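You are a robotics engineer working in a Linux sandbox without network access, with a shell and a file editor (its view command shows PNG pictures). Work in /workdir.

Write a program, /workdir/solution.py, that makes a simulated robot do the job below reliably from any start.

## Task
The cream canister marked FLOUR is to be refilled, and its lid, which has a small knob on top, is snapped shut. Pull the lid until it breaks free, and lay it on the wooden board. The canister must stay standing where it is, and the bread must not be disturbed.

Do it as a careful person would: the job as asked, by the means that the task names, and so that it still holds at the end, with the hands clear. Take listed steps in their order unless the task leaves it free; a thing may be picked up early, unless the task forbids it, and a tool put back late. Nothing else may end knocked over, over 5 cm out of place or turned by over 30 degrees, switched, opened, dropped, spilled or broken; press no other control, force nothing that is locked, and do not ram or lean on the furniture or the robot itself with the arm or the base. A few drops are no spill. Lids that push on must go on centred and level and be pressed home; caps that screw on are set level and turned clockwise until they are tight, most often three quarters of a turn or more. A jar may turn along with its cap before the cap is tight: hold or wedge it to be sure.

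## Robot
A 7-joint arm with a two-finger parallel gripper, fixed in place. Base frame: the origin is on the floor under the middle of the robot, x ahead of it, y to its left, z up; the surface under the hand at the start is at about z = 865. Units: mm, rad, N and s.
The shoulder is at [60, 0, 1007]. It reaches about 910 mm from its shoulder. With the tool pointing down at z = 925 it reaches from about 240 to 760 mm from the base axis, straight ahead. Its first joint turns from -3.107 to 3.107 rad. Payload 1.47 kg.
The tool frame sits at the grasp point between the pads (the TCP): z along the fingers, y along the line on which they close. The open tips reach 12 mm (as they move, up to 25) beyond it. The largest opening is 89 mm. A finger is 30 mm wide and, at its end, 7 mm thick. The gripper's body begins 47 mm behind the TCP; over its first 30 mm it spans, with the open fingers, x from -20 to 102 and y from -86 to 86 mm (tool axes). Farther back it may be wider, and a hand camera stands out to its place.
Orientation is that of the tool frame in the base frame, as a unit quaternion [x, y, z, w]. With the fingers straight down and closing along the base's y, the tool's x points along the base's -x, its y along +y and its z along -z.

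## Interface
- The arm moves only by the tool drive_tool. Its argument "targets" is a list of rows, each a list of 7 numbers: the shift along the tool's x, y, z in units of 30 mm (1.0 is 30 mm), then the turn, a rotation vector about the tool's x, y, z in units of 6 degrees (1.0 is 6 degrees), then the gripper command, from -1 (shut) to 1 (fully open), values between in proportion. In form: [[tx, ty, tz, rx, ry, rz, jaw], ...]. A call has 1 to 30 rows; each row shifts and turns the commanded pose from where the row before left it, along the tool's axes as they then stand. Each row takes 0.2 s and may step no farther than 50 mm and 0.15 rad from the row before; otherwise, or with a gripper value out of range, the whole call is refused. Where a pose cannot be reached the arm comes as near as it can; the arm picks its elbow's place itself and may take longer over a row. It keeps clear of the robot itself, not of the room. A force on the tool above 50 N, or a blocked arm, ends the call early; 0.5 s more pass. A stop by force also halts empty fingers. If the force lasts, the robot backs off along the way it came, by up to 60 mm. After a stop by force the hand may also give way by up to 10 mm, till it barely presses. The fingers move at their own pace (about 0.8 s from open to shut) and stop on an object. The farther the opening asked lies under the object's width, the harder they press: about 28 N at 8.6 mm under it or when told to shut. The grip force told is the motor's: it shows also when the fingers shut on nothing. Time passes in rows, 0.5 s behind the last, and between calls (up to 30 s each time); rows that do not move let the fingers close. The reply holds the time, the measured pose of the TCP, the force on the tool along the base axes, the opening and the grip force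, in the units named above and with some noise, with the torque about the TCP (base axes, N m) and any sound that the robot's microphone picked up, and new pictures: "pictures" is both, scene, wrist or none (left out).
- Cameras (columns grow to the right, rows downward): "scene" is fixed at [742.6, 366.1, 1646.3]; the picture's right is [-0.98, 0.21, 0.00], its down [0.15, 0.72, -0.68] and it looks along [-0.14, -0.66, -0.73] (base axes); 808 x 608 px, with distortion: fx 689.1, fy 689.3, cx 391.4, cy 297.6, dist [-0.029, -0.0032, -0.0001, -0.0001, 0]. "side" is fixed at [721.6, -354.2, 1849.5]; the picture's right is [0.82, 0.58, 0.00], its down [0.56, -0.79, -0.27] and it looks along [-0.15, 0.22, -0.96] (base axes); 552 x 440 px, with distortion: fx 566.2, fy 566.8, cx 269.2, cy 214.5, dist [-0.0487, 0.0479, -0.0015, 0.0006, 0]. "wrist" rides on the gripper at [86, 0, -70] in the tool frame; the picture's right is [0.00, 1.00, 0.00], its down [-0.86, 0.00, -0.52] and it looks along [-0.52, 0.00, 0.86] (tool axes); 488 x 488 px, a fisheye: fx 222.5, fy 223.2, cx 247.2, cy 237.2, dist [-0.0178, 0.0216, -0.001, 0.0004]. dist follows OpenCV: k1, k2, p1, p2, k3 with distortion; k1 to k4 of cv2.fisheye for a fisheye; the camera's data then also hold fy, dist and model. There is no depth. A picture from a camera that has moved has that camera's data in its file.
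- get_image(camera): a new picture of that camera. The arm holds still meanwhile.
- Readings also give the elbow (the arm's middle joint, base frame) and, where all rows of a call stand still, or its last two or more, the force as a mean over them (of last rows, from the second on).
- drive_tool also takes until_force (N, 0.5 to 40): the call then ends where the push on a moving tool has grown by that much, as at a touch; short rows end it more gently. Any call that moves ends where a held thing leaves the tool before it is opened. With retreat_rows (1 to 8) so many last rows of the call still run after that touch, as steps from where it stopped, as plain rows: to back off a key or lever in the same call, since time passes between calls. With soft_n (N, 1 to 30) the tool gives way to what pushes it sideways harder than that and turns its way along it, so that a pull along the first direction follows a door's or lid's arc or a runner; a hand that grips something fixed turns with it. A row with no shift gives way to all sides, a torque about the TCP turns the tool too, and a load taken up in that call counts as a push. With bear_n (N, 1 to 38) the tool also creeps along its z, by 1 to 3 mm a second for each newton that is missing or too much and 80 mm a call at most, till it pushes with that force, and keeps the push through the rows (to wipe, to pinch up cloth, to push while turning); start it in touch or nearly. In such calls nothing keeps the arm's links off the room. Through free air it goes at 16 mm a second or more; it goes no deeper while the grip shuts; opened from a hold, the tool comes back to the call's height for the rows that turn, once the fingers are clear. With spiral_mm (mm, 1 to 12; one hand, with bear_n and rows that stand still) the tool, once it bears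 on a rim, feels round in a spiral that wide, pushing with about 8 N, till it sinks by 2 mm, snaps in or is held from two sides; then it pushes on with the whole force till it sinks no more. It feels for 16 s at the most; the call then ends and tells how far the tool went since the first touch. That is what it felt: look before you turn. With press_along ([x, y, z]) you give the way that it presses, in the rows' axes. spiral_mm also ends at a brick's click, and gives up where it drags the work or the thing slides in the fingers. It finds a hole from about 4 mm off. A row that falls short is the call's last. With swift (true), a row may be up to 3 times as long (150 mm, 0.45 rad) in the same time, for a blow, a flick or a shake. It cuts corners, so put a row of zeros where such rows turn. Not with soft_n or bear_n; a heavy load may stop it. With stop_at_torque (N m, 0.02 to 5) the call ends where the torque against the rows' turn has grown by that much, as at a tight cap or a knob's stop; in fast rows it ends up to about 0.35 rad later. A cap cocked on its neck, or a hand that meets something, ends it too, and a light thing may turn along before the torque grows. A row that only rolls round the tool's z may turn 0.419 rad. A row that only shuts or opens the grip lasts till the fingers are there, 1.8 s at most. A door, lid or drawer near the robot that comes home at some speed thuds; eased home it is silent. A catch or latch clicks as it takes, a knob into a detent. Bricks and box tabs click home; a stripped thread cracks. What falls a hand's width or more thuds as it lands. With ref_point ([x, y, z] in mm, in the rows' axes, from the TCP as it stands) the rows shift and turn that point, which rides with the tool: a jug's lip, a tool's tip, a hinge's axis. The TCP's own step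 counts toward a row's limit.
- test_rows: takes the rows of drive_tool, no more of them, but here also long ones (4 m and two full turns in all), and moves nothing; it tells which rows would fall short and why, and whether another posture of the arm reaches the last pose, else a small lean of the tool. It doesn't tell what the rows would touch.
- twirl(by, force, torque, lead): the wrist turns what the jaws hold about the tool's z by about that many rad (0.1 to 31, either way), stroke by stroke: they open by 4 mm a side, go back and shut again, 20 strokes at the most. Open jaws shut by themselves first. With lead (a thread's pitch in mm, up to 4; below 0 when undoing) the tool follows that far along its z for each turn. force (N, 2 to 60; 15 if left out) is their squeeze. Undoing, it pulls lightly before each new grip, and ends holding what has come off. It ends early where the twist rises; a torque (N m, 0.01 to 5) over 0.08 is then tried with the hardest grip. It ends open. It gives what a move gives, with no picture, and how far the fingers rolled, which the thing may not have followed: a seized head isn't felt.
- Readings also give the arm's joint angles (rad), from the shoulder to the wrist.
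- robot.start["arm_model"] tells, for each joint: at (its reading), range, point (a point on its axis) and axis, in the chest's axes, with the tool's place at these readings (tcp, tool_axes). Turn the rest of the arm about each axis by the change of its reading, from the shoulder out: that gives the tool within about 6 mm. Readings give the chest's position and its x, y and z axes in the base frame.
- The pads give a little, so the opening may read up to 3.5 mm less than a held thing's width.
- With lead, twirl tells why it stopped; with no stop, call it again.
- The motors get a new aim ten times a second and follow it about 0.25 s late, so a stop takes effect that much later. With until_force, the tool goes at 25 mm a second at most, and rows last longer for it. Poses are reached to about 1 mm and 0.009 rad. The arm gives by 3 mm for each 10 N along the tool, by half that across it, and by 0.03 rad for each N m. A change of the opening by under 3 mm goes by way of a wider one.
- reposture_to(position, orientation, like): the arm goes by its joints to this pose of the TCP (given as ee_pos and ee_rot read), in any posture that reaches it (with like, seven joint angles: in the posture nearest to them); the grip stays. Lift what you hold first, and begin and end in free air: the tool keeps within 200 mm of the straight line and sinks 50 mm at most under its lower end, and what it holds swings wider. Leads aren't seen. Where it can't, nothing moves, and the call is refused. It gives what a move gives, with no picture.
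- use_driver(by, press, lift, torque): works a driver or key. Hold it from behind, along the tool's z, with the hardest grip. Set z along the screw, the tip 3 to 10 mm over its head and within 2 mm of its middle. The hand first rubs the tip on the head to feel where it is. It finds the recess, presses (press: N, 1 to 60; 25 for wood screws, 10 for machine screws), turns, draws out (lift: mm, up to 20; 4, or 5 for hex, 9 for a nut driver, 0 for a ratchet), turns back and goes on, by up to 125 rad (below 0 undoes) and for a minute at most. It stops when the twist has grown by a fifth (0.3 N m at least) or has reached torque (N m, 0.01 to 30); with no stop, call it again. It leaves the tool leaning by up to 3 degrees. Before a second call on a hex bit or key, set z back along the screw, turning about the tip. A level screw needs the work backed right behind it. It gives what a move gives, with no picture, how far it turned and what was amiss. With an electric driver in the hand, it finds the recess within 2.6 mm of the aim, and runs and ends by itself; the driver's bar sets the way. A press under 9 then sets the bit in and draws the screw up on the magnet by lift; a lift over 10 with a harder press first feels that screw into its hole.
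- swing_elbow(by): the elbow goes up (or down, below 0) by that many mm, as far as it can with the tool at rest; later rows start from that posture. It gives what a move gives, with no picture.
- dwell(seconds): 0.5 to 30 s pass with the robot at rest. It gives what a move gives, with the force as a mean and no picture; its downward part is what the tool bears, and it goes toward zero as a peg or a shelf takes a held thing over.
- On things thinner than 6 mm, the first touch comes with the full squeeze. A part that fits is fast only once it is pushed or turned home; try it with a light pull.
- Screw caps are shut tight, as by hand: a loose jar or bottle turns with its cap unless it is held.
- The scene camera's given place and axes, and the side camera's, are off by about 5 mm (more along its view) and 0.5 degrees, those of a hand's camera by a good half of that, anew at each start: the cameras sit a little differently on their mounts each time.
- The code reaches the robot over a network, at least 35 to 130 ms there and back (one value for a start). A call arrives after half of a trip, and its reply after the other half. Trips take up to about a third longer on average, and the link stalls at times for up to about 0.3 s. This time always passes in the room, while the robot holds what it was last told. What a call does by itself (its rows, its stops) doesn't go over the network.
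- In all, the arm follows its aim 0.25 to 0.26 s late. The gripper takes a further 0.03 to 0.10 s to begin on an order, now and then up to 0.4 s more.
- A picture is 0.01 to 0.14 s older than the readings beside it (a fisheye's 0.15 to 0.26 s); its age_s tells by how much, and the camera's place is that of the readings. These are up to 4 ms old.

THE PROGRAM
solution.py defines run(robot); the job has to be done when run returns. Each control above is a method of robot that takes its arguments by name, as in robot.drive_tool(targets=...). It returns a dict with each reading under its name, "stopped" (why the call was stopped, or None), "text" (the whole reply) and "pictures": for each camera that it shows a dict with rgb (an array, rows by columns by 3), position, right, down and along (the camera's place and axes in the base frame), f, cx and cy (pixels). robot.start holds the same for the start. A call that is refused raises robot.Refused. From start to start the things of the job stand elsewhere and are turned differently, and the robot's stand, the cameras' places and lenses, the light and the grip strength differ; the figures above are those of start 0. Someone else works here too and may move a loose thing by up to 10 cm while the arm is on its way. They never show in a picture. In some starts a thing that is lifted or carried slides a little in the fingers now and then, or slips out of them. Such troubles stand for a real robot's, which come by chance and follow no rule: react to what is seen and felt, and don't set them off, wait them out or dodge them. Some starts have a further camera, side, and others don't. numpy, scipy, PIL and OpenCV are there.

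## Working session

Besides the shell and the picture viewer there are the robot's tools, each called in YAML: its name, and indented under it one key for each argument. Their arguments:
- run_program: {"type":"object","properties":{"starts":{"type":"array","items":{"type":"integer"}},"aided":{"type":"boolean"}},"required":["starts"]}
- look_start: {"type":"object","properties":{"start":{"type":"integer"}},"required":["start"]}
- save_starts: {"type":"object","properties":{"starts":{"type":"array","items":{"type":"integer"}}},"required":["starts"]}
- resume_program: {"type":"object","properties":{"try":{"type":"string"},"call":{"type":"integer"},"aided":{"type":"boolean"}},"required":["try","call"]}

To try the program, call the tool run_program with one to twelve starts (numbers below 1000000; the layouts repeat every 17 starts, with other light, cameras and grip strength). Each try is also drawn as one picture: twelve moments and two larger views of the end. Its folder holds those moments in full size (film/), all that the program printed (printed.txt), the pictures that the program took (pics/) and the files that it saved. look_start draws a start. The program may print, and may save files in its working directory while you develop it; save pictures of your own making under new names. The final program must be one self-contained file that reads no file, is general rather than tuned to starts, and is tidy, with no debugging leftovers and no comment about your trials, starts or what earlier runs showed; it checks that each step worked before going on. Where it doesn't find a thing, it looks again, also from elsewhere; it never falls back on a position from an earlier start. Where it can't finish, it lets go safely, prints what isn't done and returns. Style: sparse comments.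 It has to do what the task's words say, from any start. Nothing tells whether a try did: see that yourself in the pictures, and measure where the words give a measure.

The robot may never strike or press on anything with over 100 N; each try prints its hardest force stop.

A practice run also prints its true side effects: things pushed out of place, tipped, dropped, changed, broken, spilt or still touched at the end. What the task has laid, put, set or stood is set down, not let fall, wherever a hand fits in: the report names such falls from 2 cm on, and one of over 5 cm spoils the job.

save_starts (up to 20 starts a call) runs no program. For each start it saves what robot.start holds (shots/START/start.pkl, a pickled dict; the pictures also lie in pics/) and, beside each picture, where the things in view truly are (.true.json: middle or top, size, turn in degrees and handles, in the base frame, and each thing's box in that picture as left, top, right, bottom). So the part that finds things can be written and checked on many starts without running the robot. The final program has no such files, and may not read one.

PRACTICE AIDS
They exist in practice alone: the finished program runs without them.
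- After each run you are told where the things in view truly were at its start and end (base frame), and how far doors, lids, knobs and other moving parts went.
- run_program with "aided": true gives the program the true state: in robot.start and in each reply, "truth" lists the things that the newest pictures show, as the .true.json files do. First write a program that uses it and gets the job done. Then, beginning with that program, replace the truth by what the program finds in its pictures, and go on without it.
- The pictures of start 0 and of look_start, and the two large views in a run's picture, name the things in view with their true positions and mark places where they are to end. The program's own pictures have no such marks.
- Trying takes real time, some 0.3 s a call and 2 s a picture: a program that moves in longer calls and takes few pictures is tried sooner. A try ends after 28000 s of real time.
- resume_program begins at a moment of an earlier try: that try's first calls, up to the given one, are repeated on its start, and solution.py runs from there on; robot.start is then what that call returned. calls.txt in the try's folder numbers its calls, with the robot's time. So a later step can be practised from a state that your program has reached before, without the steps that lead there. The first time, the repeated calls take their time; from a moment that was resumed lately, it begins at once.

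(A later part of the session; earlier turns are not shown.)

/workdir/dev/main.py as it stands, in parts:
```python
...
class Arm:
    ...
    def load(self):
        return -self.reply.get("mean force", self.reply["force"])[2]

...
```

```bash
cd /workdir && ls runs/017_start56 shots | head -60; cat runs/017_start56/printed.txt; cut -c1-220 runs/017_start56/calls.txt | tail -22; ls shots/5/pics 2>/dev/null; python3 - <<'E'
import json,glob
for f in sorted(glob.glob('/workdir/shots/*/pics/*.true.json')):
    s=int(f.split('/')[3])
    if s%17!=5: continue
    d=json.load(open(f))
    print(f, str(d)[:700])
E
```

```text
runs/017_start56:
calls.txt
film
film.png
pics
printed.txt
solution.py

shots:
0
1
10
11
12
13
14
15
16
17
18
19
2
20
21
22
23
24
25
26
27
28
29
3
30
31
32
33
34
35
36
4
5
6
7
8
9
Done: the lid lies on the board, clear of the bread.
13 25.2 s drive_tool
14 26.6 s drive_tool
15 28.2 s drive_tool
16 31.6 s drive_tool
17 33.3 s drive_tool
18 34.1 s drive_tool
19 36.4 s drive_tool
20 41.3 s drive_tool
21 42.3 s drive_tool
22 47.0 s drive_tool
23 48.0 s drive_tool
24 53.1 s drive_tool
25 54.7 s drive_tool
26 56.2 s drive_tool
27 57.4 s drive_tool
28 59.4 s drive_tool
29 61.7 s drive_tool
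30 62.7 s drive_tool
31 65.5 s drive_tool
32 66.6 s drive_tool
33 68.0 s drive_tool
34 69.1 s drive_tool
000_scene.json
000_scene.png
000_scene.true.json
000_side.json
000_side.png
000_side.true.json
000_wrist.json
000_wrist.png
000_wrist.true.json
/workdir/shots/22/pics/000_scene.true.json {'time_s': 0.0, 'things': [{'name': 'canister', 'centre': [501.0, -342.0, 932.0], 'size': [106.0, 106.0, 135.0], 'yaw': -101.0, 'tilt': 0, 'foot_top_z': [865.0, 1000.0], 'box': [395, 461, 493, 532]}, {'name': 'board', 'top': [823.0, -106.0, 887.0], 'size': [331.0, 225.0], 'yaw': 93.0}, {'name': 'lid', 'centre': [501.0, -342.0, 1008.0], 'size': [112.0, 112.0, 44.0], 'yaw': -101.0, 'tilt': 0, 'foot_top_z': [986.0, 1030.0], 'handles': [[501.0, -342.0, 1025.0]], 'box': [393, 390, 505, 501]}, {'name': 'toaster browning dial', 'centre': [642.0, 170.0, 903.0], 'handles': [[641.0, 170.0, 903.0]], 'moves': 'turns', 'axis': [1.0, 0.0, 0.0], 'pivot': [648.0, 170.0, 903.0], 'now': 100.0, 'shut_open': [0
/workdir/shots/22/pics/000_side.true.json {'time_s': 0.0, 'things': [{'name': 'canister', 'centre': [501.0, -342.0, 932.0], 'size': [106.0, 106.0, 135.0], 'yaw': -101.0, 'tilt': 0, 'foot_top_z': [865.0, 1000.0], 'box': [255, 145, 307, 186]}, {'name': 'board', 'top': [823.0, -106.0, 887.0], 'size': [331.0, 225.0], 'yaw': 93.0}, {'name': 'lid', 'centre': [501.0, -342.0, 1008.0], 'size': [112.0, 112.0, 44.0], 'yaw': -101.0, 'tilt': 0, 'foot_top_z': [986.0, 1030.0], 'handles': [[501.0, -342.0, 1025.0]], 'box': [253, 109, 309, 162]}, {'name': 'toaster browning dial', 'centre': [642.0, 170.0, 903.0], 'handles': [[641.0, 170.0, 903.0]], 'moves': 'turns', 'axis': [1.0, 0.0, 0.0], 'pivot': [648.0, 170.0, 903.0], 'now': 100.0, 'shut_open': [0
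/workdir/shots/22/pics/000_wrist.true.json {'time_s': 0.0, 'things': [{'name': 'canister', 'centre': [501.0, -342.0, 932.0], 'size': [106.0, 106.0, 135.0], 'yaw': -101.0, 'tilt': 0, 'foot_top_z': [865.0, 1000.0], 'box': [76, 164, 141, 231]}, {'name': 'board', 'top': [823.0, -106.0, 887.0], 'size': [331.0, 225.0], 'yaw': 93.0}, {'name': 'lid', 'centre': [501.0, -342.0, 1008.0], 'size': [112.0, 112.0, 44.0], 'yaw': -101.0, 'tilt': 0, 'foot_top_z': [986.0, 1030.0], 'handles': [[501.0, -342.0, 1025.0]], 'box': [58, 180, 114, 247]}, {'name': 'toaster browning dial', 'centre': [642.0, 170.0, 903.0], 'handles': [[641.0, 170.0, 903.0]], 'moves': 'turns', 'axis': [1.0, 0.0, 0.0], 'pivot': [648.0, 170.0, 903.0], 'now': 100.0, 'shut_open': [0.0
/workdir/shots/5/pics/000_scene.true.json {'time_s': 0.0, 'things': [{'name': 'canister', 'centre': [501.0, -342.0, 932.0], 'size': [106.0, 106.0, 135.0], 'yaw': -101.0, 'tilt': 0, 'foot_top_z': [865.0, 1000.0], 'box': [433, 395, 509, 464]}, {'name': 'board', 'top': [823.0, -106.0, 887.0], 'size': [331.0, 225.0], 'yaw': 93.0}, {'name': 'lid', 'centre': [501.0, -342.0, 1008.0], 'size': [112.0, 112.0, 44.0], 'yaw': -101.0, 'tilt': 0, 'foot_top_z': [986.0, 1030.0], 'handles': [[501.0, -342.0, 1025.0]], 'box': [434, 351, 514, 422]}]}
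/workdir/shots/5/pics/000_side.true.json {'time_s': 0.0, 'things': [{'name': 'canister', 'centre': [501.0, -342.0, 932.0], 'size': [106.0, 106.0, 135.0], 'yaw': -101.0, 'tilt': 0, 'foot_top_z': [865.0, 1000.0], 'box': [252, 146, 304, 184]}, {'name': 'board', 'top': [823.0, -106.0, 887.0], 'size': [331.0, 225.0], 'yaw': 93.0}, {'name': 'lid', 'centre': [501.0, -342.0, 1008.0], 'size': [112.0, 112.0, 44.0], 'yaw': -101.0, 'tilt': 0, 'foot_top_z': [986.0, 1030.0], 'handles': [[501.0, -342.0, 1025.0]], 'box': [251, 107, 307, 161]}]}
/workdir/shots/5/pics/000_wrist.true.json {'time_s': 0.0, 'things': [{'name': 'canister', 'centre': [501.0, -342.0, 932.0], 'size': [106.0, 106.0, 135.0], 'yaw': -101.0, 'tilt': 0, 'foot_top_z': [865.0, 1000.0], 'box': [75, 210, 142, 284]}, {'name': 'board', 'top': [823.0, -106.0, 887.0], 'size': [331.0, 225.0], 'yaw': 93.0}, {'name': 'lid', 'centre': [501.0, -342.0, 1008.0], 'size': [112.0, 112.0, 44.0], 'yaw': -101.0, 'tilt': 0, 'foot_top_z': [986.0, 1030.0], 'handles': [[501.0, -342.0, 1025.0]], 'box': [61, 242, 117, 301]}]}
```

```bash
cd /workdir && for d in runs/017_* runs/018_*; do echo "$d $(wc -l < $d/calls.txt) $(grep -c 'until_force.\{0,4\}7' $d/calls.txt) $(cat $d/printed.txt | tr '\n' '|' | tail -c 80)"; done
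```

```text
runs/017_start51 36 0 Done: the lid lies on the board, clear of the bread.|
runs/017_start52 34 0 Done: the lid lies on the board, clear of the bread.|
runs/017_start53 34 0 Done: the lid lies on the board, clear of the bread.|
runs/017_start54 34 0 Done: the lid lies on the board, clear of the bread.|
runs/017_start55 37 0 Done: the lid lies on the board, clear of the bread.|
runs/017_start56 34 0 Done: the lid lies on the board, clear of the bread.|
runs/017_start57 35 0 Done: the lid lies on the board, clear of the bread.|
runs/017_start58 37 0 Done: the lid lies on the board, clear of the bread.|
runs/017_start59 38 0 Done: the lid lies on the board, clear of the bread.|
runs/017_start60 38 0 Done: the lid lies on the board, clear of the bread.|
runs/017_start61 34 0 Done: the lid lies on the board, clear of the bread.|
runs/017_start62 34 0 Done: the lid lies on the board, clear of the bread.|
runs/018_start1234 34 0 Done: the lid lies on the board, clear of the bread.|
runs/018_start20481 34 0 Done: the lid lies on the board, clear of the bread.|
runs/018_start314159 36 0 Done: the lid lies on the board, clear of the bread.|
runs/018_start49 36 0 Done: the lid lies on the board, clear of the bread.|
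runs/018_start50 38 0 Done: the lid lies on the board, clear of the bread.|
runs/018_start63 38 0 Done: the lid lies on the board, clear of the bread.|
runs/018_start64 34 0 Done: the lid lies on the board, clear of the bread.|
runs/018_start65 35 0 Done: the lid lies on the board, clear of the bread.|
runs/018_start66 37 0 Done: the lid lies on the board, clear of the bread.|
runs/018_start67 38 0 Done: the lid lies on the board, clear of the bread.|
runs/018_start77777 35 0 Done: the lid lies on the board, clear of the bread.|
runs/018_start900001 36 0 Done: the lid lies on the board, clear of the bread.|
```

```bash
cd /workdir && ls runs/017_start56/pics && python3 - <<'E'
import json,glob,numpy as np,os
R={51:((766,-77,-7),(904,-18),(825,-93),(677,-49)),52:((888,-72,90),(812,58),(896,-12),(872,-164)),53:((815,9,-91),(887,-120),(805,-51),(834,100)),
54:((820,-135,112),(703,-43),(805,-76),(838,-226)),55:((776,4,-12),(917,49),(833,-16),(690,38)),56:((823,-106,93),(742,21),(827,-45),(812,-198)),
57:((800,-146,-96),(859,-279),(785,-205),(826,-57)),58:((665,-20,65),(654,133),(698,31),(611,-96)),59:((759,-148,-3),(889,-79),(819,-160),(669,-127)),
60:((767,4,6),(888,93),(828,2),(674,11)),61:((727,-19,177),(596,-88),(667,-8),(817,-40)),62:((788,-37,177),(655,-102),(728,-26),(878,-58)),
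63:((722,21,4),(844,108),(783,17),(630,30)),64:((775,-104,-117),(783,-254),(740,-154),(831,-30)),65:((631,-81,7),(750,8),(692,-81),(538,-77)),
66:((735,70,-2),(866,139),(795,60),(644,89)),67:((735,-30,-2),(868,39),(795,-40),(644,-11)),49:((735,70,-2),(868,139),(795,60),(644,89)),
50:((735,-30,-2),(867,39),(795,-40),(644,-11)),1234:((727,-19,177),(592,-85),(667,-8),(817,-40)),20481:((775,-104,-117),(782,-253),(740,-154),(831,-30)),
77777:((815,9,-91),(883,-118),(805,-51),(834,100)),314159:((735,-30,-2),(871,35),(795,-40),(644,-11)),900001:((776,4,-12),(919,49),(833,-16),(690,38))}
for s,(b,l,r,sl) in R.items():
    a=np.radians(b[2]); M=np.array([[np.cos(a),-np.sin(a)],[np.sin(a),np.cos(a)]])
    loc=lambda p:(np.array(p)-b[:2])@M
    d=glob.glob(f'runs/01[78]_start{s}')[0]
    t=np.array([float(x.split()[1]) for x in open(d+'/calls.txt')])
    print(s,'inset',np.round([180,125]-abs(loc(l))),'gap to roll',round(np.linalg.norm(np.subtract(l,r))-100),'roll on board',np.round(loc(r)),'slice',np.round(loc(sl)),'dt',np.round(np.diff(t)[-13:-9],1))
E
```

```text
000_scene.json
000_scene.png
000_side.json
000_side.png
000_wrist.json
000_wrist.png
005_wrist.json
005_wrist.png
007_wrist.json
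007_wrist.png
010_wrist.json
010_wrist.png
014_wrist.json
014_wrist.png
024_wrist.json
024_wrist.png
027_wrist.json
027_wrist.png
030_wrist.json
030_wrist.png
039_wrist.json
039_wrist.png
042_wrist.json
042_wrist.png
044_wrist.json
044_wrist.png
51 inset [50. 50.] gap to roll 9 roll on board [61. -9.] slice [-92.  17.] dt [4.2 1.  4.5 1.6]
52 inset [50. 49.] gap to roll 9 roll on board [60. -8.] slice [-92.  16.] dt [4.8 0.9 5.1 1.8]
53 inset [52. 51.] gap to roll 7 roll on board [60. -9.] slice [-91.  17.] dt [3.7 1.  5.  1.6]
54 inset [51. 51.] gap to roll 7 roll on board [60. -8.] slice [-91.  17.] dt [3.8 1.  4.8 1.8]
55 inset [51. 52.] gap to roll 6 roll on board [60. -8.] slice [-91.  15.] dt [1.  4.5 1.8 2. ]
56 inset [49. 51.] gap to roll 8 roll on board [61. -7.] slice [-91.  16.] dt [4.7 1.  5.1 1.6]
57 inset [54. 52.] gap to roll 5 roll on board [60. -9.] slice [-91.  17.] dt [1.  4.6 1.5 2. ]
58 inset [46. 50.] gap to roll 11 roll on board [60. -8.] slice [-92.  17.] dt [0.9 2.  2.1 1.6]
59 inset [54. 49.] gap to roll 7 roll on board [61. -9.] slice [-91.  16.] dt [3.8 0.9 4.9 1.5]
60 inset [50. 49.] gap to roll 9 roll on board [60. -8.] slice [-92.  17.] dt [4.2 0.9 4.7 1.8]
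61 inset [53. 49.] gap to roll 7 roll on board [60. -8.] slice [-91.  16.] dt [3.  0.9 4.9 1.8]
62 inset [51. 53.] gap to roll 5 roll on board [60. -8.] slice [-91.  16.] dt [3.1 1.  5.1 1.5]
63 inset [52. 47.] gap to roll 10 roll on board [61. -8.] slice [-91.  15.] dt [4.  1.  4.7 2. ]
64 inset [50. 50.] gap to roll 9 roll on board [60. -8.] slice [-91.  16.] dt [2.8 1.  4.9 1.6]
65 inset [51. 51.] gap to roll 6 roll on board [61. -7.] slice [-92.  15.] dt [1.1 4.1 2.1 2.2]
66 inset [51. 51.] gap to roll 6 roll on board [60. -8.] slice [-92.  16.] dt [0.9 4.8 1.5 2.2]
67 inset [49. 51.] gap to roll 8 roll on board [60. -8.] slice [-92.  16.] dt [3.5 1.1 4.5 1.8]
49 inset [49. 51.] gap to roll 8 roll on board [60. -8.] slice [-92.  16.] dt [3.6 0.9 5.2 1.7]
50 inset [50. 51.] gap to roll 7 roll on board [60. -8.] slice [-92.  16.] dt [3.3 1.  4.9 1.5]
1234 inset [49. 52.] gap to roll 7 roll on board [60. -8.] slice [-91.  16.] dt [3.  1.  4.6 1.6]
20481 inset [50. 51.] gap to roll 8 roll on board [60. -8.] slice [-91.  16.] dt [3.  1.  5.1 1.6]
77777 inset [54. 55.] gap to roll 3 roll on board [60. -9.] slice [-91.  17.] dt [1.  3.5 2.6 2.5]
314159 inset [46. 55.] gap to roll 7 roll on board [60. -8.] slice [-92.  16.] dt [4.7 1.  5.  1.9]
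900001 inset [49. 51.] gap to roll 8 roll on board [60. -8.] slice [-91.  15.] dt [3.6 1.1 5.2 1.7]
```

View /workdir/runs/018_start67/film.png

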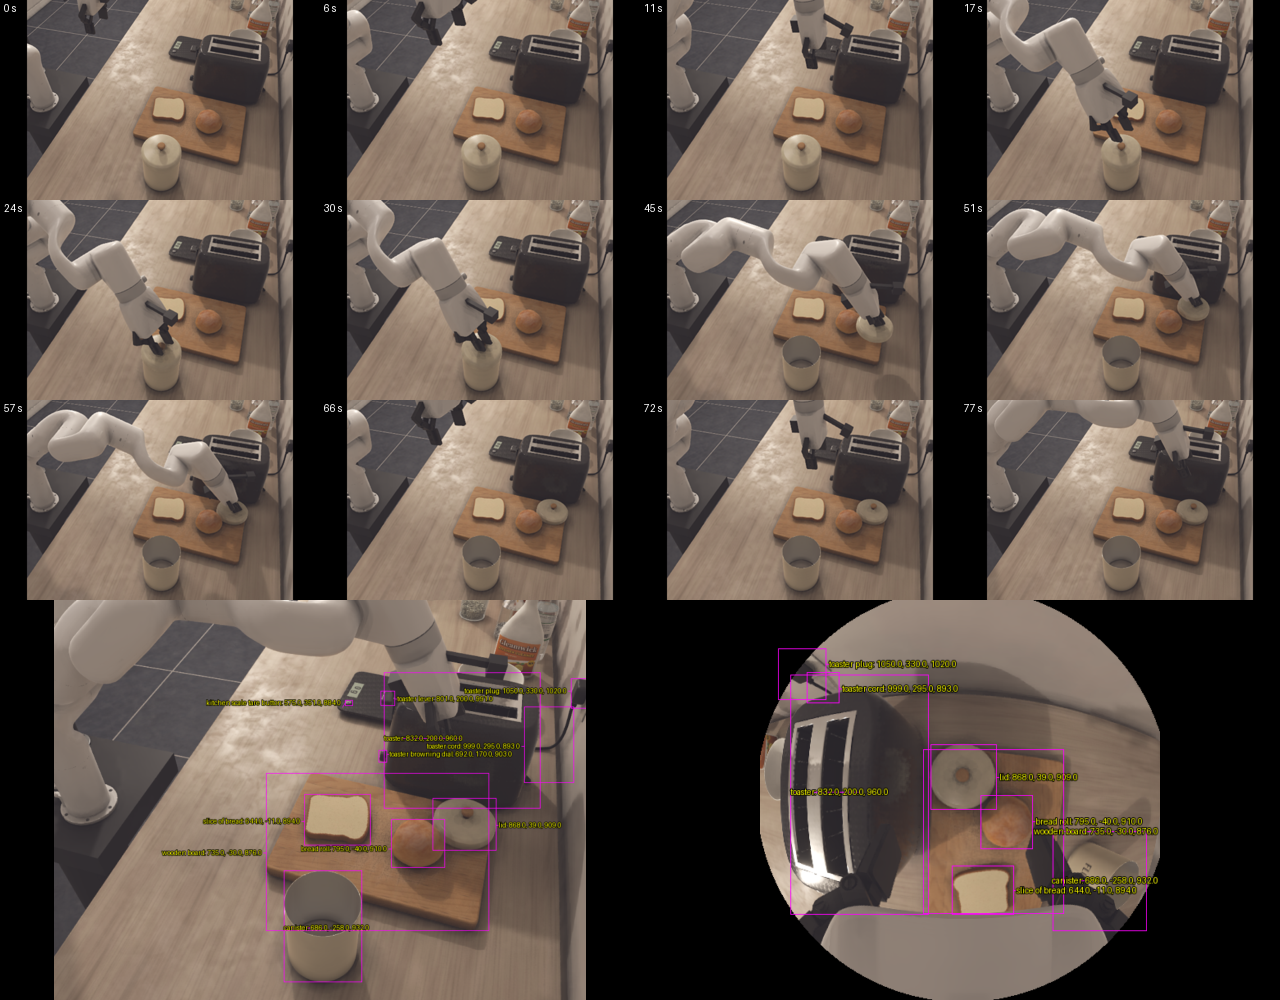

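```bash
cd /workdir && python3 - <<'E'
import glob
from PIL import Image
rows=[]
for d in ['runs/017_start58','runs/018_start77777']:
    f=sorted(glob.glob(d+'/pics/*_wrist.png'))
    print(d,[x[-13:-10] for x in f]); print(open(d+'/calls.txt').read().replace(' s drive_tool\n',' | '))
    rows.append([f[5],f[-5],f[-4],f[-1]])
im=Image.new('RGB',(4*400,2*400))
for j,r in enumerate(rows):
    for i,f in enumerate(r): im.paste(Image.open(f).crop((94,84,394,384)).resize((400,400)),(400*i,400*j))
im.save('dev/early_touch.png')
E
ls runs/017_start58/film
```

```text
runs/017_start58 ['000', '005', '007', '010', '014', '024', '027', '029', '032', '043', '045', '048']
1 3.7 | 2 6.1 s reposture_to
3 6.8 | 4 8.6 | 5 10.7 | 6 11.7 | 7 14.3 | 8 15.2 | 9 18.8 | 10 19.9 | 11 20.9 | 12 22.2 | 13 25.1 | 14 25.9 | 15 27.5 | 16 30.8 | 17 32.4 | 18 33.1 | 19 35.6 | 20 39.6 | 21 40.5 | 22 44.5 | 23 45.5 | 24 49.5 | 25 50.4 | 26 52.4 | 27 54.5 | 28 56.1 | 29 57.5 | 30 58.6 | 31 60.2 | 32 62.7 | 33 63.7 | 34 65.8 | 35 66.8 | 36 68.5 | 37 69.5 | 
runs/018_start77777 ['000', '005', '008', '010', '014', '024', '027', '029', '040', '043', '046']
1 3.0 | 2 5.3 s reposture_to
3 6.1 | 4 7.1 | 5 10.6 | 6 12.3 | 7 14.5 | 8 15.5 | 9 18.4 | 10 19.4 | 11 20.4 | 12 21.8 | 13 24.7 | 14 26.0 | 15 27.6 | 16 31.0 | 17 32.7 | 18 33.5 | 19 35.8 | 20 39.6 | 21 40.6 | 22 44.2 | 23 45.2 | 24 48.7 | 25 51.3 | 26 53.8 | 27 55.1 | 28 56.5 | 29 58.4 | 30 61.1 | 31 62.1 | 32 65.6 | 33 67.3 | 34 68.9 | 35 69.9 | 
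00_0s.png
01_6s.png
02_12s.png
03_19s.png
04_25s.png
05_31s.png
06_45s.png
07_52s.png
08_57s.png
09_63s.png
10_69s.png
11_70s.png
```

View /workdir/dev/early_touch.png

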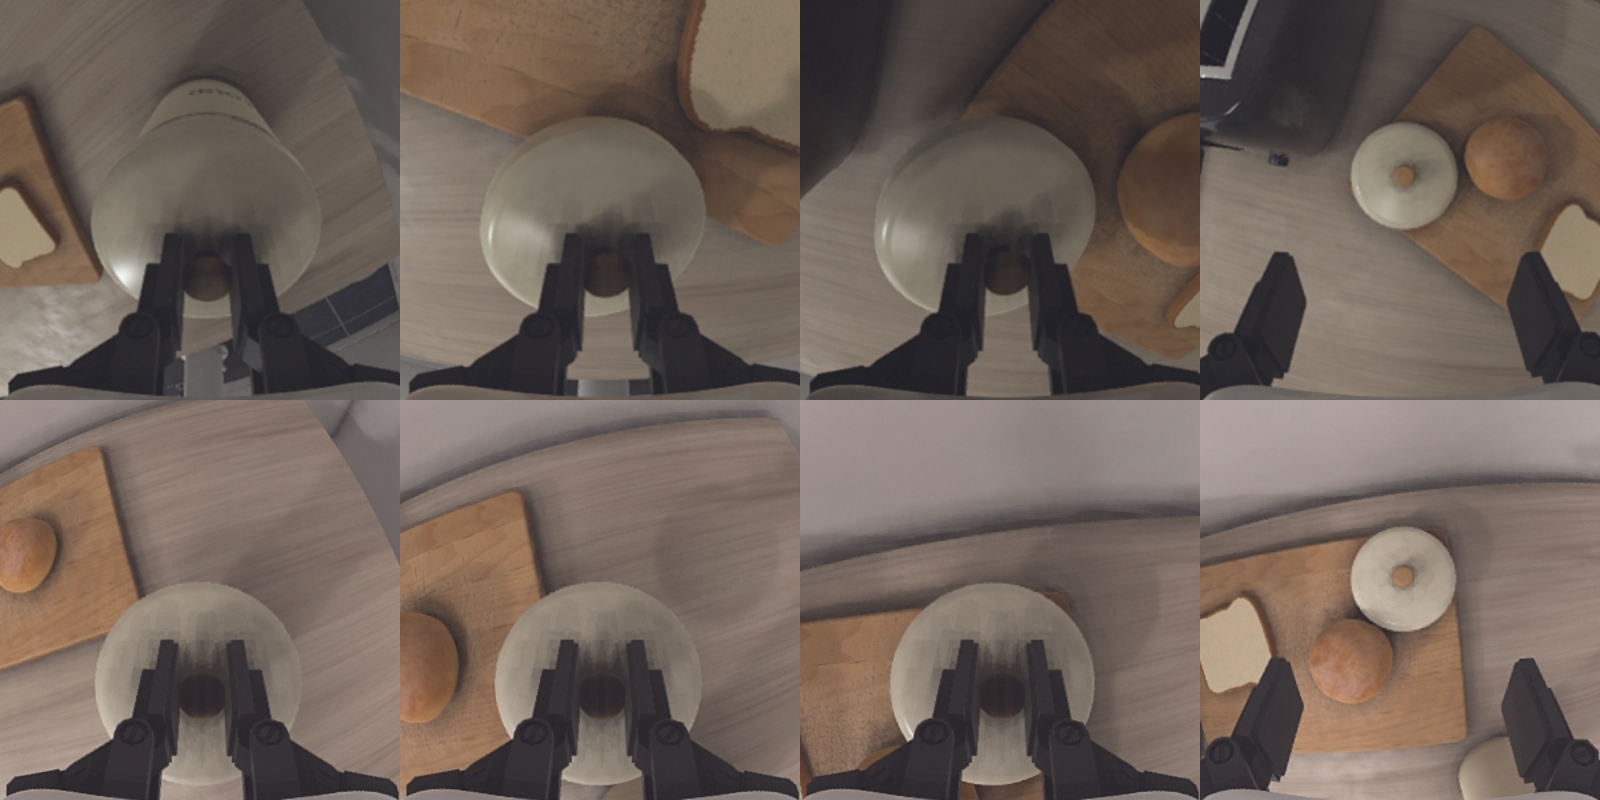

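```bash
cd /workdir && cmp solution.py runs/018_start900001/solution.py && cmp solution.py runs/017_start51/solution.py && echo same; grep -nE "open\(|pickle|truth|import os|\.save|imwrite" solution.py
```

```text
same
```

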